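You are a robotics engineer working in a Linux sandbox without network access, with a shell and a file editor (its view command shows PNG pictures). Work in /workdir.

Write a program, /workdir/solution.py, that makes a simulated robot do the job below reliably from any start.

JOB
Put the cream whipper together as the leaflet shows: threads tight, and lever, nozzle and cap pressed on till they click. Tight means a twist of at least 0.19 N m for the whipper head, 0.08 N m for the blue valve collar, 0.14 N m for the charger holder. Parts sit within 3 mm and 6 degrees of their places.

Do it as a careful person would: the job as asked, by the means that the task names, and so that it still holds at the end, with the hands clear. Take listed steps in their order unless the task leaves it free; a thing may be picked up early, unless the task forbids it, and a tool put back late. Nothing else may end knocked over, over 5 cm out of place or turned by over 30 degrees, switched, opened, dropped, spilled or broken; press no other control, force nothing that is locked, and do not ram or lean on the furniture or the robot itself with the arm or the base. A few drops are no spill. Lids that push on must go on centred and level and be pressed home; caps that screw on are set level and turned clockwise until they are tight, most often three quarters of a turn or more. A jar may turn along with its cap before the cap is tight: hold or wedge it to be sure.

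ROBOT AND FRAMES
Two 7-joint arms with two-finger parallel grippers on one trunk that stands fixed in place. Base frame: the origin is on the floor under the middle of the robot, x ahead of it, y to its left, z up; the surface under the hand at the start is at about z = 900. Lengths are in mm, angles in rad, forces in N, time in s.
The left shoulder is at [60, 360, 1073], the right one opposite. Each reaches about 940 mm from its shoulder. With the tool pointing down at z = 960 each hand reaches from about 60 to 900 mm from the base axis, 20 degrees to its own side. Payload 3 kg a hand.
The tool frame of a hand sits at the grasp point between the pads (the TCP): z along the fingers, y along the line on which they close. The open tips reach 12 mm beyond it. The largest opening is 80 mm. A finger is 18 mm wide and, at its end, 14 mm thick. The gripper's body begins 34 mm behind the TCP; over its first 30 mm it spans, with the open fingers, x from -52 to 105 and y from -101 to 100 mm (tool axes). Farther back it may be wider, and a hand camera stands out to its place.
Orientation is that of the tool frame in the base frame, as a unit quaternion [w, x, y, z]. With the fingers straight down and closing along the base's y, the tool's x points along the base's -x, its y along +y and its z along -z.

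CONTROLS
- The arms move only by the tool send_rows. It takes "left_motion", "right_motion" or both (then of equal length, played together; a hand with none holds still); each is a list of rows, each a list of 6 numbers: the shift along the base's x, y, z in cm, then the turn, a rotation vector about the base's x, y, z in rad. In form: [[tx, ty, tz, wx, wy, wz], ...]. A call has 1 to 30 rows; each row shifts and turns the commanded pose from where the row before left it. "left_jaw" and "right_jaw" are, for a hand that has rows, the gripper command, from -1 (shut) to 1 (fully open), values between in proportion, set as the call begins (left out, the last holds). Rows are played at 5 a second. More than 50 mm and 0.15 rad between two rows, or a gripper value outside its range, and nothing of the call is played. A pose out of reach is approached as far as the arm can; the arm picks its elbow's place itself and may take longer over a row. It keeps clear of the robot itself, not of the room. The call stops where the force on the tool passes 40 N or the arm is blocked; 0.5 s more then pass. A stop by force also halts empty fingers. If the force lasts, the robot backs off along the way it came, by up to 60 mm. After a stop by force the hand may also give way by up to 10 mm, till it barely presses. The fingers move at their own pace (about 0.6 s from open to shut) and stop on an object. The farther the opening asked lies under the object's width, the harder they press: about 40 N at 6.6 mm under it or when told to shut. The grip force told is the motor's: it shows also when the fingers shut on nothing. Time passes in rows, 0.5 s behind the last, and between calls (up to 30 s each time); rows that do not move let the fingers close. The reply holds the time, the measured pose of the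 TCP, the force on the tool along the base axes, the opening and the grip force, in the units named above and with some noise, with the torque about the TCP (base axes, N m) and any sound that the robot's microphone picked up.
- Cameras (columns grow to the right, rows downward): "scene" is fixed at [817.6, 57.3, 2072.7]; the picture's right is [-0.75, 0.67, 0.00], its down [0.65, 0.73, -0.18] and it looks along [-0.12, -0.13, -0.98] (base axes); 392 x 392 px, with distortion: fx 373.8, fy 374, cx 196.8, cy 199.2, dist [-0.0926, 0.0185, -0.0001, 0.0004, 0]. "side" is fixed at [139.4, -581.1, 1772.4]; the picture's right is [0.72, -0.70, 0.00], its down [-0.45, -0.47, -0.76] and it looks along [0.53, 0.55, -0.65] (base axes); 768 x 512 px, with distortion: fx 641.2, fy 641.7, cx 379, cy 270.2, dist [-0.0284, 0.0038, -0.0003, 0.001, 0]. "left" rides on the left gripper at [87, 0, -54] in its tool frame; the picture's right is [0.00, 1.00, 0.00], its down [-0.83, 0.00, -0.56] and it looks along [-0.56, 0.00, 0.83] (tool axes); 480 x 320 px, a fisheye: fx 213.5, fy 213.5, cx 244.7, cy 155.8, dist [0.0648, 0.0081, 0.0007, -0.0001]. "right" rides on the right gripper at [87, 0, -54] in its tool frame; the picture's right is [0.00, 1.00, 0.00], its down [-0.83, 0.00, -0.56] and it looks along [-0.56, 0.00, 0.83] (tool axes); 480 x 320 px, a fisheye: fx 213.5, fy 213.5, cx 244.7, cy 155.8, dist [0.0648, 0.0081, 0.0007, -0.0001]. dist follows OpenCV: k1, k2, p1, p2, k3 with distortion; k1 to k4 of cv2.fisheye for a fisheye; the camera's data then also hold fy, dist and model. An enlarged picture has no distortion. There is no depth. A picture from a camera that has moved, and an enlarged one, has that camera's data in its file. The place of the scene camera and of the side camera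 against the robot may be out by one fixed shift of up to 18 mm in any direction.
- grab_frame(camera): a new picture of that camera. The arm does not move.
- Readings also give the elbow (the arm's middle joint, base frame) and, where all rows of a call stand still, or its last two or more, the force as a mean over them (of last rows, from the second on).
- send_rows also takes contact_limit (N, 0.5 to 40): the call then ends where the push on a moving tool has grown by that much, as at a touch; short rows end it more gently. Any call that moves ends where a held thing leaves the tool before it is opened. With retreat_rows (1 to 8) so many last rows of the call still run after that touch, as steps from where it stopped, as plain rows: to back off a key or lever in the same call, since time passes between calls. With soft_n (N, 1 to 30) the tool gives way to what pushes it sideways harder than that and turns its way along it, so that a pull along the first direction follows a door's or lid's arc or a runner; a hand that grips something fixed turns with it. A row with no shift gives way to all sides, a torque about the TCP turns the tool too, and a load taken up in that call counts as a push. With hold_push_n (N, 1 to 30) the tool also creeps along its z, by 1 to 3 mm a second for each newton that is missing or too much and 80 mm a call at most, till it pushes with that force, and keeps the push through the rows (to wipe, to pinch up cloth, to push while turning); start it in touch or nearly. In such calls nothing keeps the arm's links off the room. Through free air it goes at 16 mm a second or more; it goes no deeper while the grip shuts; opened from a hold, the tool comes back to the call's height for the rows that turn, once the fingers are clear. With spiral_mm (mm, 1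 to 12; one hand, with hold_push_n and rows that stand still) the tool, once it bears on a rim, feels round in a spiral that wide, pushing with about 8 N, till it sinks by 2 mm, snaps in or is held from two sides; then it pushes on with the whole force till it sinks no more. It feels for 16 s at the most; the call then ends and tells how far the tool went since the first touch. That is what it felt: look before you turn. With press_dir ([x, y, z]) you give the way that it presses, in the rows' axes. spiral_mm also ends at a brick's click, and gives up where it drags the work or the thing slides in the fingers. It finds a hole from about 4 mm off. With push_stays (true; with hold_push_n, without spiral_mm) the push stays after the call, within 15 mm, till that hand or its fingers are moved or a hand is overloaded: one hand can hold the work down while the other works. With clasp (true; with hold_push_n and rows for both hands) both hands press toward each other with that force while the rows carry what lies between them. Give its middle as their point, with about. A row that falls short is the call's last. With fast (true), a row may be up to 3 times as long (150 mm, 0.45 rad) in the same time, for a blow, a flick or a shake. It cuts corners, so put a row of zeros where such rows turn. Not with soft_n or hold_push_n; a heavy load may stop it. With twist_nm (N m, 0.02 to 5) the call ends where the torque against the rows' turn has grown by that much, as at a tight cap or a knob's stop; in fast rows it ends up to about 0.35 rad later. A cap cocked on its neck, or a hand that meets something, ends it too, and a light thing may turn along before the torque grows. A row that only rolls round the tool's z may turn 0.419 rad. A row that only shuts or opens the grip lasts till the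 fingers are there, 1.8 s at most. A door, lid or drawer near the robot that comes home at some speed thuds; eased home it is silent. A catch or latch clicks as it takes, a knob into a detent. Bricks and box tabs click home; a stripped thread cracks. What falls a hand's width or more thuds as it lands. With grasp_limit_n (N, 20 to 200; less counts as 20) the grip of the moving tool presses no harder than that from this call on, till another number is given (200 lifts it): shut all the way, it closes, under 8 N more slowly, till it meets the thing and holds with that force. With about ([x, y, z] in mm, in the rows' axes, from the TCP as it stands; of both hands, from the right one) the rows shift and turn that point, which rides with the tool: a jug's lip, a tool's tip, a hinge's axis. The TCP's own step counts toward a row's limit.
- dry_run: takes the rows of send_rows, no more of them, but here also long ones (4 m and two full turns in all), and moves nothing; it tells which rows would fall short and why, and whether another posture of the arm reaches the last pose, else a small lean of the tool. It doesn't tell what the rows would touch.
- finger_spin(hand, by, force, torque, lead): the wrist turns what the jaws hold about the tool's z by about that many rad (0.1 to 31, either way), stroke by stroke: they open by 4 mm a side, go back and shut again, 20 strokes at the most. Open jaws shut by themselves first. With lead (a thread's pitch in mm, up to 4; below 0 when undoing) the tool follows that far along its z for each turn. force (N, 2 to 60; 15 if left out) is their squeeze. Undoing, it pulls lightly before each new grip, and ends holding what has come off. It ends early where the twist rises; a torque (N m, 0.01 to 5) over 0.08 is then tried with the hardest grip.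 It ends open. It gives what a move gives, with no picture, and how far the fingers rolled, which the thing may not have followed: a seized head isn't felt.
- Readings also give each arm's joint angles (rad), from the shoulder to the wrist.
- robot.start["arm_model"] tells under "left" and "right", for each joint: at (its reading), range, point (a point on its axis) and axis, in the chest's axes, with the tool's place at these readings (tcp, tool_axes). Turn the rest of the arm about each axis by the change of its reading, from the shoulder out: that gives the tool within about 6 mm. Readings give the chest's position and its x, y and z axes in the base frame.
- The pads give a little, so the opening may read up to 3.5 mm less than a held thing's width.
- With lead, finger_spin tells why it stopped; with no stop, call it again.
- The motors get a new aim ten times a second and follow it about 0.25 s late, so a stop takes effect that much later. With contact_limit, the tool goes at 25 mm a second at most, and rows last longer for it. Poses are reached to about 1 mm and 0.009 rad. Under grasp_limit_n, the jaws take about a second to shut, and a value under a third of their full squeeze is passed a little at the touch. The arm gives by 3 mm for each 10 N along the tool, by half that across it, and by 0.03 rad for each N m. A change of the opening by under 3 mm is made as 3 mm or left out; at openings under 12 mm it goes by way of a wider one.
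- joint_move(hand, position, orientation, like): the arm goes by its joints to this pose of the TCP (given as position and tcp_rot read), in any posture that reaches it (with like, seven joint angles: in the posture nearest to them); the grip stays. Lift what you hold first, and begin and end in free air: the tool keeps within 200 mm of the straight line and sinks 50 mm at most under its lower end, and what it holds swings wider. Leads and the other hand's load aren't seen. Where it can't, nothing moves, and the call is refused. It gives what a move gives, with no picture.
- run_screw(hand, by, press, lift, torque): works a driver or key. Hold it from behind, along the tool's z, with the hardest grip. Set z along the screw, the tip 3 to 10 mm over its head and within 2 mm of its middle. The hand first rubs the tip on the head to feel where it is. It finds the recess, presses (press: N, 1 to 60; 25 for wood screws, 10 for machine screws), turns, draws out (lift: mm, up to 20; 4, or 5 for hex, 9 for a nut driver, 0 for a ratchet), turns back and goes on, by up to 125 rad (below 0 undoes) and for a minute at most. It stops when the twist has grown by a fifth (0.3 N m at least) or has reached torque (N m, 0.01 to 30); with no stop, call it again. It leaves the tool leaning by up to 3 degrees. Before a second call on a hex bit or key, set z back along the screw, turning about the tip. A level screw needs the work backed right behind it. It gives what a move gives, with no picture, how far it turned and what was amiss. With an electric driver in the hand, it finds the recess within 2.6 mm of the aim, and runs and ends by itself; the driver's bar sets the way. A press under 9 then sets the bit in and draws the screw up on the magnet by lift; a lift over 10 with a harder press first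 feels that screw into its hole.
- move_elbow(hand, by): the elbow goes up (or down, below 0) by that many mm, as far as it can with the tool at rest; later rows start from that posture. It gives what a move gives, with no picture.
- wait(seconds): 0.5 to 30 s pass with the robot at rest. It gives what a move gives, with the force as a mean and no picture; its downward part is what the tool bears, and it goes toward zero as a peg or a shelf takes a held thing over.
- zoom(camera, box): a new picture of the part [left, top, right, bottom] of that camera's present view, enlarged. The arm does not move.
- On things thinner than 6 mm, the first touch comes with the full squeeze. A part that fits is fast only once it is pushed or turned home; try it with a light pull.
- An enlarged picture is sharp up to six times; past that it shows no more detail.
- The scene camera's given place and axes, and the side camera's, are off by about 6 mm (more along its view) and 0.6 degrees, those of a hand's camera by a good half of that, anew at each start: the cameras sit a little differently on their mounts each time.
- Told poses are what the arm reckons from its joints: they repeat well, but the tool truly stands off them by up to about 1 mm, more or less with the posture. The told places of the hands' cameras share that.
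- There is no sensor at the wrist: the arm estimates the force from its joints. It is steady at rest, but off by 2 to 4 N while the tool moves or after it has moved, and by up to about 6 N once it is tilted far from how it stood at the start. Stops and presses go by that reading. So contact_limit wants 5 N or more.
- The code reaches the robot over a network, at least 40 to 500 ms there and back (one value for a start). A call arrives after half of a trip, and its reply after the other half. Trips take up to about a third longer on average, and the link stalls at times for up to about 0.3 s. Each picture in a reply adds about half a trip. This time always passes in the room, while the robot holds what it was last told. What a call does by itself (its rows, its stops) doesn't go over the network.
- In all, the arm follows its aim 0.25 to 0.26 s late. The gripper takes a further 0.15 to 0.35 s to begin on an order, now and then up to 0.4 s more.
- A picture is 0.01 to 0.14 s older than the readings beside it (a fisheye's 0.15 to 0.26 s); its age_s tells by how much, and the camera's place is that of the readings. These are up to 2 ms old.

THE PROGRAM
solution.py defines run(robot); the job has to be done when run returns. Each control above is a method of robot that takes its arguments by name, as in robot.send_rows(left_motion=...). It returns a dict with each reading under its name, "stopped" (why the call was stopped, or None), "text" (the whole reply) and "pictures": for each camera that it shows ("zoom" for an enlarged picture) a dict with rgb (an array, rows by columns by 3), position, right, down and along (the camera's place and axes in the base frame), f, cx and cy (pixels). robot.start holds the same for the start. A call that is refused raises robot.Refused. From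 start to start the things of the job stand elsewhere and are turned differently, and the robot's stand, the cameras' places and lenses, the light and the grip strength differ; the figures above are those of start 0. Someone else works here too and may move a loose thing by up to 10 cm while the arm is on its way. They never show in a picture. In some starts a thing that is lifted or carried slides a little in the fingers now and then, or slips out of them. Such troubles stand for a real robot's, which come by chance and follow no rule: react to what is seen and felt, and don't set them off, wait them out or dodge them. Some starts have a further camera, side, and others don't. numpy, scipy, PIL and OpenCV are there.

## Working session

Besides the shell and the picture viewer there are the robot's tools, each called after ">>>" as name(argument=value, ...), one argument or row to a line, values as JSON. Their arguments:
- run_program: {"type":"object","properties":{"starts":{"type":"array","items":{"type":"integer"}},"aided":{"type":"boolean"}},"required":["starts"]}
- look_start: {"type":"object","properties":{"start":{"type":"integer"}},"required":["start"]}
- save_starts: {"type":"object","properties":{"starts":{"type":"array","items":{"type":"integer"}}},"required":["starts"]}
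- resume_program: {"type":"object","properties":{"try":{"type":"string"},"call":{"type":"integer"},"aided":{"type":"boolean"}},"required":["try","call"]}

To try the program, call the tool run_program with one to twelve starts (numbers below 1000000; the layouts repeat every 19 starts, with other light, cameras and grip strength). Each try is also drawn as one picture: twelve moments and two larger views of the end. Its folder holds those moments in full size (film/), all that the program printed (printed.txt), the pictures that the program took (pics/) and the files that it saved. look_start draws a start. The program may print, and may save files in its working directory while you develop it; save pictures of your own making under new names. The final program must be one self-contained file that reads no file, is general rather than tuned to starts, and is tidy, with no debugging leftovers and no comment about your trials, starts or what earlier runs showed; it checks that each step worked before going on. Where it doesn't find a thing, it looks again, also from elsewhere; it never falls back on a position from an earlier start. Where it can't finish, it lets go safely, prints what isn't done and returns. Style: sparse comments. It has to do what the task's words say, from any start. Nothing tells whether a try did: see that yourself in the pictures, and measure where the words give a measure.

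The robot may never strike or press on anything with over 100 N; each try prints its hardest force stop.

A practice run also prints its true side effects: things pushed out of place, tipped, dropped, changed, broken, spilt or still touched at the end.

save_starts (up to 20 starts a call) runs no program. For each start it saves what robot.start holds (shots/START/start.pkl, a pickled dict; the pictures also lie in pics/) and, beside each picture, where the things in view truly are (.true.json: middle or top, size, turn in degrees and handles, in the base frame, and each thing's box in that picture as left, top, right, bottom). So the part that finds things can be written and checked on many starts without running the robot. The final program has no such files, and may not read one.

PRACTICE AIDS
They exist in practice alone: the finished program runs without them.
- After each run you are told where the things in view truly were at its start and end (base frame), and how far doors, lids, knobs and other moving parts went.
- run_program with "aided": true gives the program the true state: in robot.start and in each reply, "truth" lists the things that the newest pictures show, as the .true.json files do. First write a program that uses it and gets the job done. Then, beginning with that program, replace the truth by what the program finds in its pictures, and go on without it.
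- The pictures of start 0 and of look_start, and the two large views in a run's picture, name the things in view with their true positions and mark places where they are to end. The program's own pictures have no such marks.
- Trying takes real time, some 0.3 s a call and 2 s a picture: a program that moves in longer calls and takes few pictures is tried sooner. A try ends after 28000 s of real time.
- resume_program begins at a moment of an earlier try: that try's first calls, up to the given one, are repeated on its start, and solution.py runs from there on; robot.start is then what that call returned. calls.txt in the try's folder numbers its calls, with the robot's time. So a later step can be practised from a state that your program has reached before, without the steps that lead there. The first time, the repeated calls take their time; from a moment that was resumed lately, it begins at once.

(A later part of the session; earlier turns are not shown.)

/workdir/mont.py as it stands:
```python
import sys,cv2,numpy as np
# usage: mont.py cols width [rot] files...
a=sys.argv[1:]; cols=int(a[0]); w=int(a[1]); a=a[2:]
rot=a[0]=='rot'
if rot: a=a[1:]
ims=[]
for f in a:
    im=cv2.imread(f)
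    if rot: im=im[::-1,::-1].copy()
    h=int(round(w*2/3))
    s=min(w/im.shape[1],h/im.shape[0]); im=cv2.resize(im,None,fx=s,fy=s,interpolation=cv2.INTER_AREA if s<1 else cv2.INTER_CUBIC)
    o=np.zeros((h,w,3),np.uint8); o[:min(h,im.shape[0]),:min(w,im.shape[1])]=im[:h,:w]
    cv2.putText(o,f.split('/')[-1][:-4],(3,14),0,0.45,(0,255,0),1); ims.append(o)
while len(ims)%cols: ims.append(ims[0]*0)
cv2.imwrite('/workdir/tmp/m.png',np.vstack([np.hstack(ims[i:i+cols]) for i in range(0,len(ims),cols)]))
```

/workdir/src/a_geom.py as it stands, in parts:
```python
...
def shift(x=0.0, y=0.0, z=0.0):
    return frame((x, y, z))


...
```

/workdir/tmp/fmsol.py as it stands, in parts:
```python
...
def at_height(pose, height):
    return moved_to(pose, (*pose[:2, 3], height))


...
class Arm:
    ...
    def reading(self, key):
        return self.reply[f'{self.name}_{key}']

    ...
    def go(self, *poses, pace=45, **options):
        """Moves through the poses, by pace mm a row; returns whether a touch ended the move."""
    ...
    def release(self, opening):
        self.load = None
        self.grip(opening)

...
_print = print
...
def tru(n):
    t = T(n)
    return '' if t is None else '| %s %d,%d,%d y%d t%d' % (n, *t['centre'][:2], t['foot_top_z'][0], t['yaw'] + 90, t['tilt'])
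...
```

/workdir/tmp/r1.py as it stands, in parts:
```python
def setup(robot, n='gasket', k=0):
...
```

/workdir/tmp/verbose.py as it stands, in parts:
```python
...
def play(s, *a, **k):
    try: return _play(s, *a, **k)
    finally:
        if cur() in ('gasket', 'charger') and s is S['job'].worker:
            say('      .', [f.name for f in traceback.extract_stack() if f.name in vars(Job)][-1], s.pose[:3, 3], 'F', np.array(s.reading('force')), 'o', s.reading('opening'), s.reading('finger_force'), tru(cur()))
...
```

```bash
cd /workdir; cat src/b_vision.py
```

```text
# Seeing: the outlines of the known shapes are fitted to the edges in the hand cameras' pictures.

MOUNT = frame((87, 0, -54), np.transpose([[0, 1, 0], [-0.8276, 0, -0.5613], [-0.5613, 0, 0.8276]]))
MOUNT_SLACK = np.array([3, 3, 6, 0.007, 0.007, 0.007])
CONTRAST = {'red': (0, 1, 0.3), 'blue': (0, -0.9, 0.9), 'brass': (0, 0.3, -1), 'black': (-1, 0, 0)}
WOOD = (4.8, 0.2, -0.33)
AREAS = {'gasket': 1050, 'collar': 650, 'lever': 550, 'holder': 1300, 'head': 1900, 'cap': 300,
         'bottle': 6300, 'valve': 160, 'nozzle': 450, 'charger': 330}
FAINT, FAIR, GOOD, SURE = 0.25, 0.35, 0.45, 0.55
Match = namedtuple('Match', 'points normals edges scale quality')


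def tones(rgb):
    """Brightness, red over green and blue over green, all as logarithms."""
    logs = np.log(cv2.GaussianBlur(rgb.astype(np.float32), (0, 0), 0.8) + 8)
    return np.dstack([logs.mean(2), logs[..., 0] - logs[..., 1], logs[..., 2] - logs[..., 1]])


def sample(image, pixels):
    pixels = np.ascontiguousarray(pixels, np.float32)
    return cv2.remap(image, pixels, None, cv2.INTER_LINEAR, borderMode=cv2.BORDER_REPLICATE)


def camera_axes(picture):
    return np.c_[picture['right'], picture['down'], picture['along']]


class Camera:
    """A hand camera; the error of its mount is learnt from several views of one thing."""

    def __init__(self, picture):
        self.lens = picture
        self.error = np.zeros(6)
        self.weight = np.diag(MOUNT_SLACK ** -2)
        self.calibrated = False

    def pixels(self, points):
        angle = np.arctan2(norm(points[..., :2]), points[..., 2])
        radius = angle * np.polyval([*self.lens['dist'][::-1], 1], angle ** 2) * self.lens['f']
        return unit(points[..., :2]) * radius[..., None] + (self.lens['cx'], self.lens['cy'])


@dataclass
class Body:
    """A shape at a pose; slack is how far it may be off along and about the given axes."""
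    pieces: list
    pose: np.ndarray
    slack: tuple = (3, 3, 0, 0, 0, 0)
    axes: np.ndarray = None
    quality: float = 0.0

    def __post_init__(self):
        if self.axes is None:
            self.axes = shift(*self.pose[:3, 3])
        self.sigma = np.maximum(self.slack, 0.01) * np.repeat([1, np.pi / 180], 3)
        self.guess, self.offset = self.pose, np.zeros(6)

    def displace(self, offset):
        self.offset = offset
        self.pose = self.axes @ twist(offset) @ inverse(self.axes) @ self.guess


def middle_of(body):
    return np.mean(bounds(body.pieces, body.pose), axis=0)


def blocked(eye, points, piece, pose):
    """Which of the points have the piece between them and the eye."""
    back = inverse(pose)
    eye = apply(back, eye)
    rate = (apply(back, points) - eye) @ piece.planes[:, :3].T + 1e-12
    crossing = -(piece.planes[:, :3] @ eye + piece.planes[:, 3]) / rate
    return np.where(rate < 0, crossing, 0).max(1) < np.where(rate > 0, crossing, 1).min(1).clip(max=1)


def spread_along(loop, pixels, spacing):
    """Evenly spaced points on a closed line, with its outward normals in the picture."""
    sides = np.roll(pixels, -1, 0) - pixels
    ends = np.r_[0, np.cumsum(norm(sides))]
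    marks = np.arange(0, ends[-1] - 1e-3, max(spacing, ends[-1] / 400))
    side = np.searchsorted(ends, marks, 'right') - 1
    share = (marks - ends[side]) / norm(sides)[side]
    normals = unit(sides[side][:, ::-1] * (1, -1))
    normals *= np.sign(np.sum(normals * (pixels[side] - pixels.mean(0))))
    return loop[side] + (np.roll(loop, -1, 0) - loop)[side] * share[:, None], normals


class View:
    """An enlarged picture; screens are bodies that may hide what is looked for."""

    def __init__(self, picture, camera, tcp):
        self.camera, self.f = camera, picture['f']
        self.centre = np.array([picture['cx'], picture['cy']])
        self.tones = tones(picture['rgb'])
        self.size = np.array(self.tones.shape[1::-1])
        self.tool = frame(tcp, camera_axes(picture) @ MOUNT[:3, :3].T)
        self.screens = []

    @property
    def pose(self):
        return self.tool @ MOUNT @ twist(self.camera.error)

    def pixels(self, points):
        local = apply(inverse(self.pose), points)
        return local[..., :2] / np.maximum(local[..., 2:], 5) * self.f + self.centre

    def point(self, pixel, height):
        ray = (pixel - self.centre) / self.f @ self.pose[:3, :2].T + self.pose[:3, 2]
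        return self.pose[:3, 3] + ray * (height - self.pose[2, 3]) / np.minimum(ray[..., 2:], -1e-3)

    def scale(self, point):
        return self.f / max(apply(inverse(self.pose), point)[2], 30)

    def covered_by(self, bodies):
        """A mask of the pixels on or next to the bodies and screens."""
        mask = np.zeros(self.tones.shape[:2], np.uint8)
        for body in (*bodies, *self.screens):
            for piece in body.pieces:
                pixels = self.pixels(apply(body.pose, piece.corners)).clip(-5000, 5000)
                cv2.fillConvexPoly(mask, cv2.convexHull(pixels.astype(np.int32)), 1)
        return cv2.dilate(mask, np.ones((9, 9))) > 0

    def outline(self, body, others=()):
        """The body's visible outline: points, normals in the picture and expected contrasts."""
        eye, found = self.pose[:3, 3], []
        for piece in body.pieces:
            corners = apply(body.pose, piece.corners)
            hull = cv2.convexHull(self.pixels(corners).astype(np.float32), returnPoints=False)
            loops = [corners[hull.ravel()]]
            if apply(inverse(body.pose), eye)[2] > piece.corners[:, 2].max() + 20:
                loops += [apply(body.pose, circle(*rim)) for rim in piece.rims]
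            for loop in loops:
                spacing = np.clip(self.scale(loop.mean(0)), 2, 5)
                points, normals = spread_along(loop, self.pixels(loop), spacing)
                pixels = self.pixels(points)
                keep = ((pixels > 6) & (pixels < self.size - 7)).all(1)
                beside = points + 0.4 * normals @ self.pose[:3, :2].T
                for owner in (body, *others, *self.screens):
                    for screen in owner.pieces:
                        if screen is not piece:
                            alike = screen.colour == piece.colour and piece.colour in CONTRAST
                            ends = beside + unit(beside - eye) * (200 if alike else -1)
                            keep &= ~blocked(eye, ends, screen, owner.pose)
                contrast = np.tile(CONTRAST.get(piece.colour, (0, 0, 0)), (len(points), 1))
                found.append(np.c_[points, normals, contrast][keep])
        return np.split(np.vstack(found), [3, 5], axis=1)


def edge_strength(image, pixels, normals, contrast, reach):
    change = sample(image, pixels - reach * normals) - sample(image, pixels + reach * normals)
    plain = np.sqrt(change ** 2 @ np.float32([1, 4, 4]))
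    return np.maximum(np.einsum('ijk,jk->ij', change, contrast), plain * np.where(contrast.any(1), 0.3, 1))


def quarters(normals):
    return np.round(bearing(normals.T) / 90).astype(int) % 4


def fair_shares(normals):
    """Weights that give the top, bottom and sides of an outline a like say."""
    quarter = quarters(normals)
    shares = 1 / (np.bincount(quarter)[quarter] + 0.04 * len(normals))
    return shares / shares.sum()


def align(view, body, others=()):
    """Searches the body's slack for the pose at which its outline stands out best."""
    points, normals, contrast = view.outline(body, others)
    if len(points) < 12:
        return
    chosen = np.searchsorted(np.cumsum(fair_shares(normals)), np.linspace(0, 0.999, 100))
    points, normals, contrast = points[chosen], normals[chosen], contrast[chosen]
    scale = view.scale(points.mean(0))
    local = apply(inverse(body.axes), points)
    dice = np.random.default_rng(0)
    best = np.zeros((1, 6))
    for count, width, reach in ((1200, 1.3, 1.6), (700, 0.3, 0.9), (400, 0.08, 0.5)):
        trials = np.vstack([best, best[np.arange(count) % len(best)] + dice.normal(0, width, (count, 6))])
        offsets = trials * body.sigma
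        moved = local @ Rotation.from_rotvec(-offsets[:, 3:]).as_matrix() + offsets[:, None, :3]
        image = cv2.GaussianBlur(view.tones, (0, 0), 0.5 * reach * scale)
        pixels = view.pixels(apply(body.axes, moved))
        strength = edge_strength(image, pixels, normals, contrast, max(1, reach * scale))
        score = np.tanh(strength / 0.6).mean(1) - 0.002 * (trials ** 2) @ (np.array(body.slack) > 0)
        best = trials[np.argsort(-score)[:12]]
    body.displace(best[0] * body.sigma)


def match_edges(view, body, others, reach):
    """Pairs outline points, in the body's frame, with the strongest edge within reach (mm)."""
    points, normals, contrast = view.outline(body, others)
    if len(points) < 12:
        return Match(points[:0], normals[:0], normals[:0], 1.0, 0.0)
    scale = max(view.scale(points.mean(0)), 4)
    steps = np.linspace(-reach, reach, 33)
    pixels = view.pixels(points) + scale * steps[:, None, None] * normals
    strength = edge_strength(view.tones, pixels, normals, contrast, 1.2)
    peak = strength.argmax(0)
    good = (abs(steps[peak]) < reach) & (strength.max(0) > 0.07)
    edges = pixels[peak, np.arange(len(peak))]
    return Match(apply(inverse(body.pose), points[good]), normals[good], edges[good], scale,
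                 fair_shares(normals) @ (good & (abs(steps[peak]) < 0.3)))


def fit(views, body, others=()):
    """Refines the body's pose by least squares; several views refine the camera's mount too."""
    camera, calibrate = views[0].camera, len(views) > 1
    before = camera.error
    prior = np.zeros((12, 12))
    prior[:6, :6] = np.diag(body.sigma ** -2)
    prior[6:, 6:] = camera.weight * (1 if calibrate else 1e9)
    if calibrate:
        starts = [fit_loosely(view, body, 1 if camera.calibrated else 5, others) for view in views]
    else:
        align(views[0], body, others)
        starts = [body]
    matches = [match_edges(view, start, others, 0.9) for view, start in zip(views, starts)]
    for tolerances, reach in (((20, 1, 0.3), 0.8), ((0.2, 0.2), 0.5), ((0.15, 0.15), 1.0)):
        for tolerance in tolerances:
            system, pull = prior.copy(), prior @ np.r_[body.offset, camera.error - before]
            for view, match in zip(views, matches):
                slopes, misses = linearise(view, body, match)
                weights = 3 / (1 + (misses / tolerance) ** 2)
                system += slopes.T @ (slopes * weights[:, None])
                pull += slopes.T @ (misses * weights)
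            change = np.linalg.solve(system, pull)
            body.displace(body.offset - change[:6])
            camera.error = camera.error - change[6:]
        matches = [match_edges(view, body, others, reach) for view in views]
    body.quality = min(match.quality for match in matches)
    if calibrate and body.quality > GOOD:
        camera.weight = np.linalg.inv(np.linalg.inv(system)[6:, 6:] + np.diag(MOUNT_SLACK / 12) ** 2)
        camera.calibrated = True
    else:
        camera.error = before
    return body


def fit_loosely(view, body, height_slack, others):
    """Fits in two rounds, with the height left free to take up the error of the camera's place."""
    slack = np.maximum(body.slack, (0, 0, height_slack, 0, 0, 0))
    first = fit([view], Body(body.pieces, body.pose, slack), others)
    if first.quality < 0.2:
        return first
    return best_of([first, fit([view], Body(body.pieces, first.pose, slack / 2), others)])


def linearise(view, body, match):
    """The edges' misses (mm) and their slopes against the body's offset and the camera's error."""
    world = apply(body.pose, match.points)
    local = apply(inverse(view.pose), world)
    misses = ((view.pixels(world) - match.edges) * match.normals).sum(1) / match.scale
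    depth = -(match.normals * local[:, :2]).sum(1) / local[:, 2]
    slope = np.c_[match.normals, depth] * view.f / local[:, 2:] / match.scale
    push = slope @ view.pose[:3, :3].T @ body.axes[:3, :3]
    lever = apply(inverse(body.axes), world) - body.offset[:3]
    return np.c_[push, np.cross(lever, push), -slope, -np.cross(local, slope)], misses


def finger_pieces(opening):
    """The two fingers in the tool frame, a little larger than they are."""
    pieces = []
    for side in (-1, 1):
        pad, knuckle = (side * (opening / 2 + np.array(ys)) for ys in ((-0.3, 15), (12, 30)))
        pieces.append(Piece('finger', block((-10, 10), pad, (-10, 13))))
        pieces.append(Piece('finger', np.r_[block((-11, 11), pad + (side * 8, 0), [0]),
                                            block((-12, 12), knuckle, [-34])]))
    return pieces


def best_of(bodies):
    return max(bodies, key=lambda body: body.quality)


def best_turn(views, name, pieces, pose, slack, others=()):
    """The body, turned about its axis as the named part may be, that suits the views best."""
    bodies = []
    for spin, angles in resting_poses(name, False):
        fits = [fit(views[:1], Body(pieces, pose @ spin, (*slack, angles[2])), others)]
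        fits += [fit([view], Body(pieces, fits[0].pose, (*slack, angles[2] / 8)), others) for view in views[1:]]
        bodies.append(Body(pieces, best_of(fits).pose, fits[-1].slack,
                           quality=np.mean([body.quality for body in fits])))
    return best_of(bodies)


def resting_poses(name, overturned):
    """The ways in which a part may stand, or lie, as (orientation, slack of its three angles)."""
    around = [turn(z=yaw) for yaw in range(0, 360, 45)]
    if not overturned:
        return [(pose, (0, 0, 15)) for pose in around] if name in KEYED else [(np.eye(4), (0, 0, 0))]
    return [(spin @ pose, (15, 15, 15) if tilt(pose) < 45 else (0.3, 0.3, 15))
            for pose, spin in product(FALLEN[name], around)]


def hollow_agrees(view, cap):
    """Whether the cap's nearer end is dark in its middle just if that is its open end."""
    facing = unit(apply(inverse(cap.pose), view.pose[:3, 3]))[2]
    rings = [circle(radius, (0, 0, 13.5 * (facing > 0))) for radius in (2, 8)]
    middle, rim = np.median(sample(view.tones, view.pixels(apply(cap.pose, rings)))[..., 0], axis=1)
    return abs(facing) < 0.5 or (rim - middle > 0.2) == (facing < 0)


def credit(view, name, body, others):
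    """How far a fit can be believed: it has to be in full view and to rest as the part can."""
    propped = any(norm(other.pose[:3, 3] - body.pose[:3, 3]) < 12 for other in others)
    if 5 < tilt(body.pose) < 85 and not propped or name == 'cap' and not hollow_agrees(view, body):
        return 0.0
    return np.mean(np.bincount(quarters(view.outline(body, others)[1]), minlength=4) > 3)


def recognise(view, name, point, overturned, board, others):
    """The best fit of a part that shows in front of this point of the surface on which it rests."""
    def settled(pose, angles):
        cup = [Body(CUPS[name], pose)] if name in CUPS and not overturned else []
        body = fit_loosely(view, Body(SHAPES[name], pose, (7, 7, 0, *angles)), 3, others + cup)
        lowest = min(cloud(body.pieces, body.pose), key=lambda corner: corner[2])
        landed = shift(*view.point(view.pixels(lowest), point[2]) - lowest) @ body.pose
        quality = body.quality * credit(view, name, body, others)
        return Body(body.pieces, landed, (5, 5, 0.3 * overturned, *angles), quality=quality)

    def guess(pose):
        low, high = bounds(SHAPES[name], pose)
        mirrors_wood = name in ('bottle', 'charger') and not overturned
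        seen = low + (high - low) * (0.5, 0.5, 0.8 if mirrors_wood else 0.55)
        return moved_to(pose, view.point(view.pixels(point), point[2] + seen[2] - low[2]) - seen)

    best = best_of([settled(guess(pose), angles) for pose, angles in resting_poses(name, overturned)])
    if abs(tilt(best.pose) - 90) < 5 and best.quality > FAINT:
        middle = middle_of(best)
        end_for_end = shift(*middle) @ turn(z=180) @ shift(*-middle) @ best.pose
        best = best_of([best, settled(end_for_end, (0.3, 0.3, 8))])
        if name == 'charger':
            best.quality = (best.quality + colour_fill(view, name, best, board)) / 2
    return best


def colour_mask(view, name, board):
    """The pixels that have the part's colour, judged against the board's wood."""
    on_board = board.mask(view)
    light, red, blue = np.moveaxis(cv2.GaussianBlur(view.tones, (0, 0), 0.8), 2, 0)
    wood = np.median(view.tones[on_board & (red - blue > 0.25)], axis=0) if on_board.any() else WOOD
    grey = (red - blue < wood[1] - wood[2] - 0.22) & (red - blue > -0.35)
    black = (light < wood[0] - 0.7) & (red - blue < wood[1] - wood[2] - 0.1) & (red - blue > -0.35)
    return {'red': red - wood[1] > 0.45,
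            'blue': red - blue < -0.35,
            'brass': (blue < wood[2] - 0.3) & (red - wood[1] < 0.4),
            'black': black,
            'white': grey & ~black,
            'steel': grey & (on_board | ~black)}[SHAPES[name][0].colour]


def colour_fill(view, name, body, board):
    """How well the part's colour fills the body's outline and stays within it."""
    points, normals, _ = view.outline(body)
    pixels, reach = view.pixels(points), 3 * view.scale(body.pose[:3, 3]) * normals
    inside, outside = sample(np.float32(colour_mask(view, name, board)), [pixels - reach, pixels + reach])
    return np.mean(inside - outside)


def patches(view, name, board, floor, known):
    """Pixels at the middles of patches that have the part's colour and about its size."""
    mask = colour_mask(view, name, board) & (board.mask(view) == (floor == BOARD)) & ~view.covered_by(known)
    count, _, stats, middles = cv2.connectedComponentsWithStats(mask.astype(np.uint8))
    found = []
    for index in range(1, count):
        area = stats[index, cv2.CC_STAT_AREA] / view.scale(view.point(middles[index], floor + 20)) ** 2
        found.append((abs(np.log(area / AREAS[name])), index))
    return [middles[index] for misfit, index in sorted(found)[:6] if misfit < 1.3]


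class Board:
    """The wooden board, as the largest wood-coloured rectangle in the hand cameras' pictures."""

    def __init__(self, pictures):
        xs, ys = np.mgrid[200:1200:4, -900:900:4]
        ground = np.dstack([xs, ys, 0 * xs + BOARD])
        wood = np.zeros(xs.shape, bool)
        for picture in pictures:
            local = (ground - picture['position']) @ camera_axes(picture)
            pixels = Camera(picture).pixels(local)
            light, red, blue = np.moveaxis(sample(tones(picture['rgb']), pixels), 2, 0)
            inside = ((pixels > 0) & (pixels < picture['rgb'].shape[1::-1])).all(2)
            wood |= inside & (light > 4.3) & (red - blue > 0.3) & (red < 0.45) & (blue < -0.17)
        wood = cv2.morphologyEx(wood.astype(np.uint8), cv2.MORPH_OPEN, np.ones((9, 21)))
        blobs = cv2.findContours(wood, cv2.RETR_EXTERNAL, cv2.CHAIN_APPROX_NONE)[0]
        rim = max(blobs, key=cv2.contourArea, default=np.zeros((1, 1, 2), int))[:, 0]
        centre, size, angle = cv2.minAreaRect(ground[rim[:, 1], rim[:, 0], :2].astype(np.float32))
        if abs(wrap(2 * angle)) > 90:
            size, angle = size[::-1], angle - 90
        self.pose = shift(*centre, BOARD) @ turn(z=wrap(2 * angle) / 2)
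        self.half = np.array(size) / 2

    def margin(self, points):
        """How far inside the board's edge the points lie, seen from above."""
        return (self.half - abs(apply(inverse(self.pose), points)[..., :2])).min(-1)

    def mask(self, view):
        rows, columns = np.mgrid[:view.size[1], :view.size[0]]
        return self.margin(view.point(np.dstack([columns, rows]), BOARD)) > 5

    def floor(self, points):
        return np.where(self.margin(points) > -10, BOARD, COUNTER)


def pose_in_hand(view, name, held, others=()):
    """Where a held part is in the tool frame: as it was, unless a slid pose fits clearly better."""
    def tried(change, slack):
        return fit([view], Body(SHAPES[name], view.tool @ change @ held, slack, view.tool), others)

    def distance(body):
        return norm(cloud(SHAPES[name], body.pose) - cloud(SHAPES[name], view.tool @ held)).max()

    fits = [tried(np.eye(4), (0.7, 0.5, 0.7, 0.2, 0.3, 0.5))]
    fits += [tried(turn(y=slant) @ shift(z=drop), (0.7, 0.5, 3, 0.2, 2.5, 1))
             for drop in (1, 7, 14, 21) for slant in (-15, -7, 0, 7, 15)]
    same = max([body.quality for body in fits if distance(body) < 2.5], default=0)
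    best = best_of(fits)
    if best.quality > max(same + 0.14, 0.5):
        return inverse(view.tool) @ best.pose, best.quality
    return held, same
```

```bash
cd /workdir; cat src/a_geom.py; cat tmp/r0.py; echo ------; diff tmp/r0.py tmp/r1.py; cat build.sh; ls
```

```text
"""Puts the cream whipper together: one hand holds the bottle while the other fits the parts."""
from collections import namedtuple
from contextlib import suppress
from dataclasses import dataclass
from itertools import product

import cv2
import numpy as np
from scipy.spatial import ConvexHull
from scipy.spatial.transform import Rotation

COUNTER = 900.0
BOARD = COUNTER + 64.0
UP = np.array([0.0, 0.0, 1.0])


# Poses are 4 x 4 matrices in mm; angles are in degrees unless they go to the robot.

def frame(position=(0, 0, 0), axes=np.eye(3)):
    pose = np.eye(4)
    pose[:3, :3], pose[:3, 3] = axes, position
    return pose


def shift(x=0.0, y=0.0, z=0.0):
    return frame((x, y, z))


def twist(step):
    return frame(step[:3], cv2.Rodrigues(np.array(step[3:], float))[0])


def turn(x=0.0, y=0.0, z=0.0):
    return twist(np.radians([0, 0, 0, x, y, z]))


def inverse(pose):
    return frame(-pose[:3, 3] @ pose[:3, :3], pose[:3, :3].T)


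def apply(pose, points):
    return np.asarray(points) @ pose[:3, :3].T + pose[:3, 3]


def moved_to(pose, position):
    return frame(position, pose[:3, :3])


def step_between(start, end):
    spin = Rotation.from_matrix(end[:3, :3] @ start[:3, :3].T).as_rotvec()
    return np.r_[end[:3, 3] - start[:3, 3], spin]


def stepped(pose, step):
    return frame(pose[:3, 3] + step[:3], twist(step)[:3, :3] @ pose[:3, :3])


def norm(vector):
    return np.linalg.norm(vector, axis=-1)


def unit(vector):
    return vector / np.maximum(norm(vector), 1e-9)[..., None]


def bearing(vector):
    return np.degrees(np.arctan2(vector[1], vector[0]))


def wrap(angle):
    return (angle + 180) % 360 - 180


def tilt(pose):
    return np.degrees(np.arccos(np.clip(pose[2, 2], -1, 1)))


DOWN = turn(y=180)
LEVEL = frame(axes=[[0, 0, 1], [0, -1, 0], [1, 0, 0]])


class Piece:
    """A convex piece of a thing; rims are further edges on its top, as (radius, centre)."""

    def __init__(self, colour, corners, rims=()):
        self.colour, self.corners, self.rims = colour, np.array(corners, float), rims
        self.planes = np.unique(ConvexHull(self.corners).equations.round(4), axis=0)


def circle(radius, centre, count=40):
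    angles = np.linspace(0, 2 * np.pi, count, endpoint=False)
    return np.c_[np.cos(angles), np.sin(angles), 0 * angles] * radius + centre


def lathe(colour, *profile, at=(0, 0), rims=()):
    corners = np.vstack([circle(r, (*at, z)) for r, z in profile])
    return Piece(colour, corners, [(r, (*at, profile[-1][1])) for r in rims])


def block(xs, ys, zs):
    return np.array([(x, y, z) for x in xs for y in ys for z in zs], float)


BOTTLE_WIDTH = 60
VALVE_BOSS, CHARGER_BOSS, PIN = (0, 15.7), (0, -15.2), (-19.7, 0)
SHAPES = {
    'bottle': [lathe('steel', (30.3, 0), (30.3, 107.5), (28.3, 115.5), (23.2, 122.4)),
               lathe('steel', (22.1, 122.4), (22.1, 137.7), rims=(22, 18.2))],
    'gasket': [lathe('red', (16.3, 0), (16.3, 8)), lathe('red', (21.5, 8), (21.5, 11))],
    'head': [lathe('black', (29.2, 0), (29.2, 23.5), (25.6, 26.8)),
             lathe('steel', (9.05, 26.8), (9.05, 37), at=VALVE_BOSS, rims=(6.6,)),
             lathe('steel', (9.6, 26.8), (9.6, 37), at=CHARGER_BOSS, rims=(7.25,)),
             lathe('steel', (3, 26.8), (3, 35), (2.2, 36.8), at=PIN)],
    'valve': [lathe('brass', (4.25, 0), (5.15, 11.5)), lathe('brass', (6, 11.5), (6, 23.5), (5, 25.6))],
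    'collar': [lathe('blue', (12.5, 0), (12.5, 25.5), (10.1, 27.5)),
               lathe('blue', (5.6, 27.5), (5.6, 36.4), (4.5, 38.2))],
    'lever': [lathe('blue', (6.55, 0), (6.55, 12.3), (5.6, 16)),
              Piece('blue', np.vstack([block([x], [-y, y], [0.6, 8.2]) for x, y in
                                       ((-4, 5.05), (-39.9, 7.1), (-42.3, 5.8), (-43.7, 3.4))]))],
    'charger': [lathe('steel', (4.3, 0), (4.3, 11.1)),
                lathe('steel', (4.3, 11.1), (7.45, 15.4), (9, 21.3), (9, 58), (7.4, 62.9), (3.1, 65.6))],
    'holder': [lathe('black', (13, 0), (13.45, 65), (12.2, 70.2), (7.6, 72.3))],
    'nozzle': [lathe('white', (9.6, 0), (9.6, 12), (9, 24), (5.5, 44.1))],
    'cap': [lathe('red', (9.55, 0), (9.55, 12.6), (6, 16))],
}
CUPS = {'valve': [lathe('wood', (10, 0), (10, 8.5))], 'charger': [lathe('wood', (12, 0), (12, 11.5))]}

# seat: the part's final place from the bottle's foot; rest: how far above it the part rests unfastened;
# entered: how far above it the part is past the rim; pinch: where it is gripped; width: its width there.
Part = namedtuple('Part', 'seat rest entered pinch width')
PARTS = {
    'gasket': Part((0, 0, 130), 0, 7.5, (0, 0, 9), 43),
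    'head': Part((0, 0, 123), 8, 11.3, (0, 0, 15), 58.4),
    'valve': Part((*VALVE_BOSS, 148), 0, 7, (0, 0, 21), 12),
    'collar': Part((*VALVE_BOSS, 149.5), 4.5, 7.5, (0, 0, 20), 25),
    'lever': Part((*PIN, 149.5), 0.5, 5, (-6, 0, 8), 13),
    'charger': Part((*CHARGER_BOSS, 148), 0, 6, (0, 0, 46), 18),
    'holder': Part((*CHARGER_BOSS, 149.5), 4.5, 7.5, (0, 0, 52), 26.6),
    'nozzle': Part((*VALVE_BOSS, 177.5), 4, 7.5, (0, 0, 19), 19),
    'cap': Part((*VALVE_BOSS, 213), 2, 5, (0, 0, 8), 19),
}
Thread = namedtuple('Thread', 'turns pitch tight')
THREADS = {'head': Thread(2.5, 3, 0.19), 'collar': Thread(3, 1.5, 0.08), 'holder': Thread(3, 1.5, 0.14)}
PUSH_FITS = ('lever', 'nozzle', 'cap')
KEYED = ('head', 'lever')
FLAT = ('gasket', 'head', 'lever')
ON_SIDE, ASLANT, ON_TOP = turn(x=90), turn(x=30), turn(x=180)
FALLEN = {'head': [ON_SIDE], 'valve': [ON_SIDE, ASLANT], 'collar': [ON_SIDE], 'charger': [ON_SIDE, ASLANT],
          'lever': [ON_SIDE, turn(x=-90), ON_TOP @ turn(y=11.6)], 'holder': [ON_SIDE],
          'nozzle': [turn(x=92)], 'cap': [ON_SIDE, ON_TOP]}
LEVER_BY_ENDS = PARTS['lever']._replace(pinch=(-18.6, 0, 5), width=50)


def placed(pieces, pose):
    return [Piece(piece.colour, apply(pose, piece.corners), [(r, apply(pose, at)) for r, at in piece.rims])
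            for piece in pieces]


def cloud(pieces, pose=np.eye(4)):
    """Points all over the surface of the pieces."""
    lines = [np.linspace(piece.corners, np.roll(piece.corners, 40, 0), 3, endpoint=False) for piece in pieces]
    return apply(pose, np.hstack(lines).reshape(-1, 3))


def bounds(pieces, pose=np.eye(4)):
    points = cloud(pieces, pose)
    return points.min(0), points.max(0)
def setup(robot, n='gasket', k=0):
    robot.start['pictures'] = {h: robot.grab_frame(camera=h)['pictures'][h] for h in ('left', 'right')}
    R = Proxy(robot); j = Job(R); a = j.arms[k]
    _print('reply', a.reading('opening'), a.reading('finger_force'))
    a.play([STILL])
    def show(t, pic=False):
        _print(t, a.pose[:3, 3], 'F', np.array(a.reading('force')), 'o', a.reading('opening'), a.reading('finger_force'), tru(n))
        if pic: a.view((185, 125, 305, 245))
    return j, a, show
------
9a10,15
> def run(robot):
>     j, a, show = setup(robot)
>     show('at', 1)
>     a.go(at_height(a.pose, 1109), pace=2, contact_limit=7); show('touch')
>     a.release(55); show('open', 1)
>     a.go(shift(z=20) @ a.pose); show('up')
#!/bin/bash
# ./build.sh [dev]
cd /workdir; cat src/*.py > solution.py
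[ "$1" = dev ] && cat hook.py >> solution.py
[ -n "$2" ] && cat $2 >> solution.py
python -m py_compile solution.py && wc -l solution.py
__pycache__
base0.py
build.sh
dev.py
ed.py
exp2.py
exp3.py
exp4.py
exp_base.py
exp_head.py
fastmock.py
fm.sh
hook.py
kin.py
lg.sh
lv.py
mkresume.py
mock.py
mockloop.sh
mont.py
pics
refit.py
runs
shapefit.py
sheet.py
shots
solution.py
src
start0
sum.sh
tmp
```

```bash
cd /workdir; ls runs | tail -20; sed -n 40,75p runs/025_start211/calls.txt | cut -c1-260; cat hook.py
```

```text
025_start200
025_start201
025_start202
025_start203
025_start204
025_start205
025_start206
025_start207
025_start208
025_start209
025_start210
025_start211
026_start201
026_start205
026_start211
027_start211
028_start211
029_start211
030_start211
031_start211
40 67.0 s zoom
41 70.9 s send_rows
42 71.1 s zoom
43 72.4 s send_rows
44 74.4 s send_rows
45 75.9 s send_rows
46 77.2 s send_rows
47 78.7 s send_rows
48 82.3 s send_rows
49 82.5 s zoom
50 83.6 s zoom
51 86.5 s send_rows
52 89.0 s send_rows
53 90.7 s send_rows
54 108.0 s send_rows
55 109.6 s send_rows
56 110.9 s send_rows
57 112.5 s send_rows
58 113.8 s send_rows
59 117.2 s send_rows
60 118.7 s send_rows
61 120.0 s send_rows
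62 121.5 s send_rows
63 123.6 s send_rows
64 123.8 s zoom
65 124.3 s zoom
66 127.0 s send_rows
67 127.2 s zoom
68 131.6 s send_rows
69 131.8 s zoom
70 135.4 s send_rows
71 136.7 s send_rows
72 138.0 s send_rows
73 139.6 s send_rows
74 140.8 s send_rows
75 144.2 s send_rows

# ---------------- dev hook
import pickle, sys, traceback, time
np.set_printoptions(precision=1, suppress=True, linewidth=200)
LOG = open('log.txt', 'w'); PICS = []; S = dict(truth=None, clock=0, job=None)
def say(*a): print('%6.1f' % S['clock'], *a, file=LOG, flush=True)
_print = print
def print(*a, **k):
    _print(*a, **k)
    if 'file' not in k: say('PRINT', *a)
def T(n):
    return next((t for t in S['truth'] or [] if t['name'].endswith(n)), None)
def err(n, pose):
    t = T(n)
    if t is None: return 'at %s y%.0f t%.0f' % (pose[:3, 3], bearing(pose[:3, 0]), tilt(pose))
    lo, hi = bounds(SHAPES[n], pose); c = apply(pose, np.mean(bounds(SHAPES[n]), 0))
    s = 'err %s' % np.r_[c[:2] - t['centre'][:2], lo[2] - t['foot_top_z'][0]]
    if n in KEYED: s += ' dyaw %.1f' % wrap(bearing(pose[:3, 0]) - t['yaw'] - 90)
    if t['tilt'] > 1 or tilt(pose) > 1.5: s += ' tilt %.0f/true %.0f' % (tilt(pose), t['tilt'])
    return s
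def tru(n):
    t = T(n)
    return '' if t is None else '| %s %d,%d,%d y%d t%d' % (n, *t['centre'][:2], t['foot_top_z'][0], t['yaw'] + 90, t['tilt'])
class Proxy:
    def __init__(s, r): s.r = r; s.start = r.start; s.Refused = r.Refused; S['truth'] = r.start.get('truth')
    def __getattr__(s, k):
        def call(**a):
            r = getattr(s.r, k)(**a); S['clock'] = r.get('clock', S['clock'])
            if r.get('truth'): S['truth'] = list({t['name']: t for t in (S['truth'] or []) + r['truth']}.values())
            st = [f.name for f in traceback.extract_stack() if f.name in vars(Job) or f.name in vars(Arm)]
            if k == 'zoom':
                arm = S['job'].arms[a['camera'] == 'right']; p = dict(r['pictures']['zoom']); p['rgb'] = cv2.imencode('.png', p['rgb'])[1]
                w = S['job'].whipper
                PICS.append(dict(tag=st, n=cur(), hand=arm.name, pic=p, p=arm.reading('position'), o=arm.reading('opening'), box=a['box'], truth=S['truth'], clock=S['clock'],
                                 error=arm.camera.error, weight=arm.camera.weight, held=arm.held, whipper=w and w.pose, done=list(S['job'].done), loose={n: b.pose for n, b in S['job'].loose.items()}))
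            elif k == 'send_rows':
                h = 'left' if 'left_motion' in a else 'right'
                ex = [l[:190] for l in r['text'].split('\n') if not l.startswith(('clock', 'left_', 'right_', 'chest', 'head pan', 'left joints', 'right joints', 'stops so far', 'hardest press')) and 'as much as was asked' not in l]
                if ex or 'press' in st or (r['stopped'] and 'probe' not in st):
                    say('   ', '/'.join(st[-3:-1]), np.array(r[h + '_position']), 'F', np.array(r[h + '_force']), 'o', r[h + '_opening'], r[h + '_finger_force'], tru(cur()), *ex)
            return r
        return call
def cur(): return next((n for n in PARTS if n not in S['job'].done), 'cap')
def after(cls, name, f):
    g = getattr(cls, name)
    def wrapped(s, *a, **k):
        r = g(s, *a, **k); f(s, r, *a, **k); return r
    setattr(cls, name, wrapped)
def werr(j): return err('head', j.seat('head')) if 'head' in j.done else err('bottle', j.whipper.pose)
after(Job, '__init__', lambda j, r, *a: S.update(job=j))
SEEN = {}
def _scan(j, r, arm, spot, names, *a, **k):
    say('scan', arm.name, np.array(spot[:2]))
    for n, b in j.loose.items():
        if SEEN.get(n) is not b: SEEN[n] = b; say('  found', n, 'q%.2f' % b.quality, err(n, b.pose))
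after(Job, 'scan', _scan)
after(Job, 'inspect', lambda j, r, arm, *a: say('inspect', arm.name, 'q%.2f' % j.whipper.quality, werr(j), 'cam', arm.camera.error * np.repeat([1, 57.3], 3)))
after(Job, 'read_head', lambda j, r: say('read_head q%.2f' % j.whipper.quality, werr(j), tru('head')))
after(Job, 'on_seat', lambda j, r, n, v: say('on_seat', n, 'q%.2f' % r.quality, err(n, r.pose)))
after(Job, 'plan_pick', lambda j, r, n: say('PLAN', n, j.worker.name, 'yaw %.0f lean %.0f' % (hand_yaw(r), lean(r)), 'bottle', j.whipper.pose[:2, 3], tru('bottle')))
after(Job, 'close_on', lambda j, r, n, p, t: (0, say('gripped', n, 'q%.2f' % S['q'], 'skew %.0f' % lean(j.worker.held), err(n, j.worker.pose @ j.worker.held), 'o', j.worker.reading('opening'), j.worker.reading('finger_force'))))
after(Job, 'bring', lambda j, r, n: say('hover', n, 'yaw %.0f lean %.0f' % (hand_yaw(r), lean(r)), 'q%.2f' % S['q'], 'whipper', werr(j), 'held q%.2f' % S['hq'], j.worker.held[:3, 3], err(n, j.worker.pose @ j.worker.held)))
after(Job, 'lower', lambda j, r, n, home: say('lower', n, r, 'off', j.worker.pose[:3, 3] - home[:3, 3], tru(n)))
after(Job, 'probe', lambda j, r, n: say('probe', n, '%.1f' % r, tru(n), tru('bottle')))
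after(Job, 'slide_free', lambda j, r, n: say('slide_free', j.worker.pose[:3, 3], 'yaw %.0f' % hand_yaw(j.worker.pose), j.worker.reading('opening'), tru(n), tru('bottle')))
after(Job, 'renew_hold', lambda j, r: r and say('RENEWED', j.holder.pose[:3, 3], tru('bottle')))
_grip = Arm.grip
def grip(s, *a, **k):
    t = s.reading('ft_torque')[2]; f = s.reading('finger_force'); _grip(s, *a, **k)
    if sys._getframe(1).f_code.co_name in ('screw', 'tighten'): say('   twist %.2f F %.0f' % (t - s.reading('ft_torque')[2], f), tru(cur()), tru('bottle'))
Arm.grip = grip
_put = Job.set_down
def set_down(j, n, p): say('trouble', j.worker.pose[:3, 3], tru(n)); _put(j, n, p); say('cleared', tru(n))
Job.set_down = set_down
_hold = Job.take_hold
def take_hold(j):
    t = S['clock']; arm = j.arms[j.worker is j.arms[0]]
    try: _hold(j)
    finally:
        if S['clock'] > t: say('hold', arm.name, 'q%.2f' % S['q'], arm.pose[:3, 3], tru('bottle'))
Job.take_hold = take_hold
_fit, _pih = fit, pose_in_hand
def fit(*a, **k): b = _fit(*a, **k); S['q'] = b.quality; return b
def pose_in_hand(v, n, held, *a):
    r = _pih(v, n, held, *a); S['hq'] = r[1]
    if r[0] is not held: say('   SLID', held[:3, 3], '->', r[0][:3, 3], 'q%.2f' % r[1], err(n, v.tool @ r[0]))
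    return r
_assemble = Job.assemble
def assemble(j):
    try: _assemble(j)
    except Setback: raise
    except Exception: say(traceback.format_exc()); raise
Job.assemble = assemble
_run = run
def run(robot):
    try: _run(Proxy(robot))
    except BaseException: say(traceback.format_exc()); _print(traceback.format_exc()[-300:])
    say('END', *[tru(n) for n in SHAPES]); pickle.dump(PICS, open('log.pkl', 'wb'))
```

```bash
cd /workdir; for d in runs/02[7-9]* runs/03*; do echo == $d; cat $d/printed.txt | cut -c1-250; ls $d/pics | head; done
```

```text
== runs/027_start211
at [ 579.2  -29.9 1117.3] y1 F [-0.1 -1.2  1.1] o 36.2 24.5 | gasket 580,-27,1101 y1 t2 | bottle 579,-30,964 y0 t0
spiral [ 578.3  -33.2 1113.7] y1 F [0.2 0.8 7.2] o 36.4 24.2 | gasket 579,-30,1098 y1 t1 | bottle 579,-30,964 y1 t0
open [ 577.3  -36.3 1113.8] y0 F [ 1.9 -5.4 -0.5] o 54.2 0.1 | gasket 578,-25,1098 y1 t4 | bottle 578,-27,964 y1 t1
up [ 578.7  -33.6 1128.7] y1 F [ 0.9 -0.5 -0.5] o 55.4 0.2 | gasket 579,-21,1113 y1 t5 | bottle 579,-30,964 y1 t0
067_left.json
067_left.png
068_right.json
068_right.png
071_zoom.json
071_zoom.png
074_zoom.json
074_zoom.png
076_zoom.json
076_zoom.png
== runs/028_start211
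reply 28.3 3.2
at [599.5 140.6 979.4] F [0.5 0.9 2.1] o 28.3 3.2 | gasket 600,141,964 y0 t0
open [599.2 140.7 978.3] F [ 0.5 -0.2  0.4] o 55.3 0.0 | gasket 600,140,964 y0 t0
regrip [599.2 140.3 979.1] F [ 0.7 -0.2  0.4] o 26.5 4.0 | gasket 600,140,964 y0 t0
open [599.2 140.3 979.1] F [ 0.7 -0.1 -0.1] o 55.4 0.0 | gasket 600,140,964 y0 t0
up [599.  140.6 998.6] F [ 1.2 -0.6 -1.2] o 55.4 0.1 | gasket 600,140,964 y0 t0
058_left.json
058_left.png
059_right.json
059_right.png
062_zoom.json
062_zoom.png
064_zoom.json
064_zoom.png
066_zoom.json
066_zoom.png
== runs/029_start211
reply 28.1 2.7
at [ 579.4  -29.9 1159.9] F [ 0.2  0.  -0.5] o 28.1 3.1 | gasket 580,-30,1144 y1 t1
waited [ 579.4  -29.9 1159.9] F [ 0.1  0.  -0.5] o 28.1 2.3 | gasket 580,-30,1144 y1 t1
back [ 599.6  141.1 1000.2] F [ 0.4 -0.6  0.5] o 28.1 3.2 | gasket 600,141,984 y0 t0
down [600.6 139.8 977.4] F [-1.  -0.4  4.3] o 28.3 3.0 | gasket 601,140,964 y3 t0
open [599.8 139.8 976.3] F [-0.6 -0.4  1.2] o 55.1 0.1 | gasket 601,140,964 y3 t0
regrip [599.7 139.7 976.8] F [-0.8 -0.5  1.8] o 28.3 2.4 | gasket 601,140,964 y4 t0
open [599.7 139.8 976.8] F [-0.7 -0.2  0.7] o 55.3 0.1 | gasket 601,140,964 y4 t0
up [600.5 139.7 996.1] F [-1.  -0.1 -0.2] o 55.3 0.0 | gasket 601,140,964 y4 t0
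down [600.  139.8 977.4] F [ 0.1 -1.1  1.4] o 55.3 0.0 | gasket 601,140,964 y4 t0
pushed [600.1 140.  975.8] F [-0.3 -0.9  0.5] o 55.3 0.0 | gasket 601,140,964 y4 t0
up [600.  139.9 995.4] F [-0.2 -0.5 -1.3] o 55.3 0.1 | gasket 601,140,964 y4 t0
062_left.json
062_left.png
063_right.json
063_right.png
065_zoom.json
065_zoom.png
071_zoom.json
071_zoom.png
074_zoom.json
074_zoom.png
== runs/030_start211
reply 36.2 24.1
at [ 579.8  -30.  1127.3] F [-0.1 -0.7  0.9] o 36.2 24.3 | gasket 580,-27,1111 y2 t2
touch [ 579.7  -29.9 1117.4] F [-0.5 -0.8  2.2] o 36.2 24.1 | gasket 580,-27,1101 y2 t2
open [ 579.7  -29.8 1117.4] F [-0.4 -0.4  0.7] o 55.1 0.0 | gasket 580,-17,1102 y2 t0
up [ 579.9  -29.4 1137.3] F [-0.2 -1.2 -0.5] o 55.1 0.1 | gasket 580,-17,1122 y2 t4
066_left.json
066_left.png
067_right.json
067_right.png
070_zoom.json
070_zoom.png
073_zoom.json
073_zoom.png
== runs/031_start211
reply 36.2 24.1
at [ 579.8  -29.9 1117.4] F [-0.4 -0.4  1.2] o 36.2 24.3 | gasket 580,-27,1101 y2 t2
touch [ 579.8  -29.9 1117.4] F [-0.8 -0.6  1.2] o 36.2 24.4 | gasket 580,-27,1101 y2 t2
open [ 579.9  -29.8 1117.3] F [-0.5 -0.7 -0.3] o 55.1 0.0 | gasket 580,-17,1102 y1 t0
up [ 578.9  -29.5 1137.2] F [ 1.1 -0.4 -1.4] o 55.1 0.0 | gasket 579,-18,1122 y1 t4
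069_left.json
069_left.png
070_right.json
070_right.png
072_zoom.json
072_zoom.png
075_zoom.json
075_zoom.png
```

```bash
cd /workdir; python mont.py 2 480 runs/031_start211/pics/072_zoom.png runs/031_start211/pics/075_zoom.png
```

```text
(no output)
```

View /workdir/tmp/m.png

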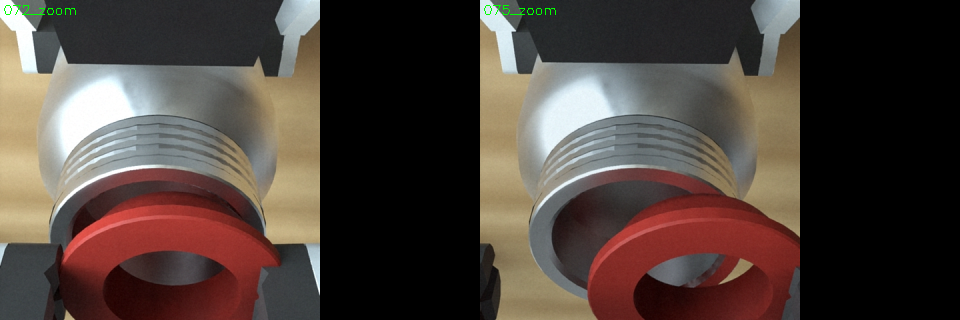

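```bash
cd /workdir; cat tmp/r0.py > tmp/r1.py; cat >> tmp/r1.py <<'E'
def run(robot):
    j, a, show = setup(robot)
    show('at')
    a.go(shift(-0.5, -3.2, 0) @ a.pose, pace=2); show('side')
    a.go(at_height(a.pose, 1109), pace=2, contact_limit=7); show('touch')
    for o in (48, 55, 62, 70, 80):
        a.release(o); show('open %d' % o, o in (62, 80)); _print(tru('bottle'))
    a.go(shift(z=20) @ a.pose); show('up')
E
./build.sh dev tmp/r1.py
```

```text
1561 solution.py
```

>>> resume_program(
  try="025_start211",
  call=53,
  aided=true,
)

```text
start 211: the program ran to its end; ended at 106 s after 13 calls; force stops 0; side effects: whipper bottle is still touched; whipper gasket is still touched; picture: runs/032_start211/film.png
truly, at the start (base frame, mm): whipper bottle middle [660.0, -10.0, 1033.0], turned -90.0 degrees; red gasket middle [600.0, 140.0, 969.0], turned -90.0 degrees; brass valve middle [600.0, 260.0, 977.0], turned -90.0 degrees; cream charger middle [745.0, -160.0, 997.0], turned -90.0 degrees; whipper head middle [730.0, 145.0, 982.0], turned -90.0 degrees; blue valve collar middle [730.0, 270.0, 983.0], turned -90.0 degrees; blue lever middle [601.0, -150.0, 972.0], turned -90.0 degrees; charger holder middle [745.0, -250.0, 1000.0], turned -90.0 degrees; white nozzle middle [615.0, -250.0, 986.0], turned -90.0 degrees; red nozzle cap middle [675.0, -330.0, 972.0], turned -90.0 degrees; kitchen scale tare button middle [664.0, 415.0, 919.0], slid to -0.0 (shut 0.0, open 2.0)
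truly, at the end (base frame, mm): whipper bottle middle [579.0, -29.0, 1033.0], turned -90.0 degrees; red gasket middle [579.0, -8.0, 1126.0], turned -89.0 degrees; brass valve middle [600.0, 260.0, 977.0], turned -90.0 degrees; cream charger middle [745.0, -160.0, 997.0], turned -90.0 degrees; whipper head middle [730.0, 145.0, 982.0], turned -90.0 degrees; blue valve collar middle [730.0, 270.0, 983.0], turned -90.0 degrees; blue lever middle [601.0, -150.0, 972.0], turned -90.0 degrees; charger holder middle [745.0, -250.0, 1000.0], turned -90.0 degrees; white nozzle middle [615.0, -250.0, 986.0], turned -90.0 degrees; red nozzle cap middle [675.0, -330.0, 972.0], turned -90.0 degrees; pastry board middle [685.0, -10.0, 938.0], turned -90.0 degrees; lid middle [960.0, 0.0, 944.0], turned -82.0 degrees; cream cheese tub middle [960.0, 0.0, 923.0], turned -82.0 degrees
truly, parts that move: kitchen scale tare button slides from 0 (shut) to 2 (open) mm: -0 at the start, -0 to -0 on the way, -0 at the end
reply 36.2 24.1
at [ 579.2  -29.9 1117.3] F [-0.1 -1.1  1.1] o 36.2 24.3 | gasket 580,-27,1101 y1 t2
side [ 578.9  -32.3 1117.4] F [0.  0.3 0.1] o 36.2 24.1 | gasket 579,-29,1101 y1 t2
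touch [ 578.8  -32.5 1113.9] F [-0.5 -0.9  1.9] o 36.2 24.0 | gasket 580,-30,1097 y1 t2
open 48 [ 578.1  -34.7 1113.9] F [ 0.2 -4.5  0.7] o 47.3 0.1 | gasket 579,-26,1098 y1 t0
| bottle 579,-28,964 y1 t1
open 55 [ 578.   -37.2 1113.9] F [ 0.8 -3.5  0.5] o 53.8 0.0 | gasket 578,-26,1098 y1 t5
| bottle 579,-27,964 y1 t1
open 62 [ 577.2  -40.  1114.1] F [ 1.2 -4.2  0.2] o 61.4 0.0 | gasket 578,-25,1098 y1 t5
| bottle 578,-27,964 y1 t1
open 70 [ 577.1  -42.6 1114.2] F [ 1.4 -5.4 -0.5] o 68.4 0.0 | gasket 578,-24,1098 y1 t6
| bottle 578,-26,964 y1 t1
open 80 [ 576.1  -46.1 1114.6] F [ 1.5 -6.2  0. ] o 78.7 0.0 | gasket 577,-23,1098 y0 t6
| bottle 578,-26,964 y1 t2
up [ 578.5  -32.7 1134. ] F [-0.6 -0.8 -0.7] o 79.9 0.0 | gasket 579,-8,1118 y1 t5
```

```bash
cd /workdir; cat tmp/r0.py > tmp/r1.py; cat >> tmp/r1.py <<'E'
def run(robot):
    j, a, show = setup(robot)
    show('at')
    a.release(49); show('open')
    for k in range(9):
        a.play([(0, 0, -1, 0, 0, 0)] * 2); show('down', k in (3, 8))
        if a.reading('force')[2] > 28: break
    a.release(62); show('open', 1)
    a.go(at_height(a.pose, 1140), pace=5); show('up')
E
./build.sh dev tmp/r1.py
```

```text
1562 solution.py
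```

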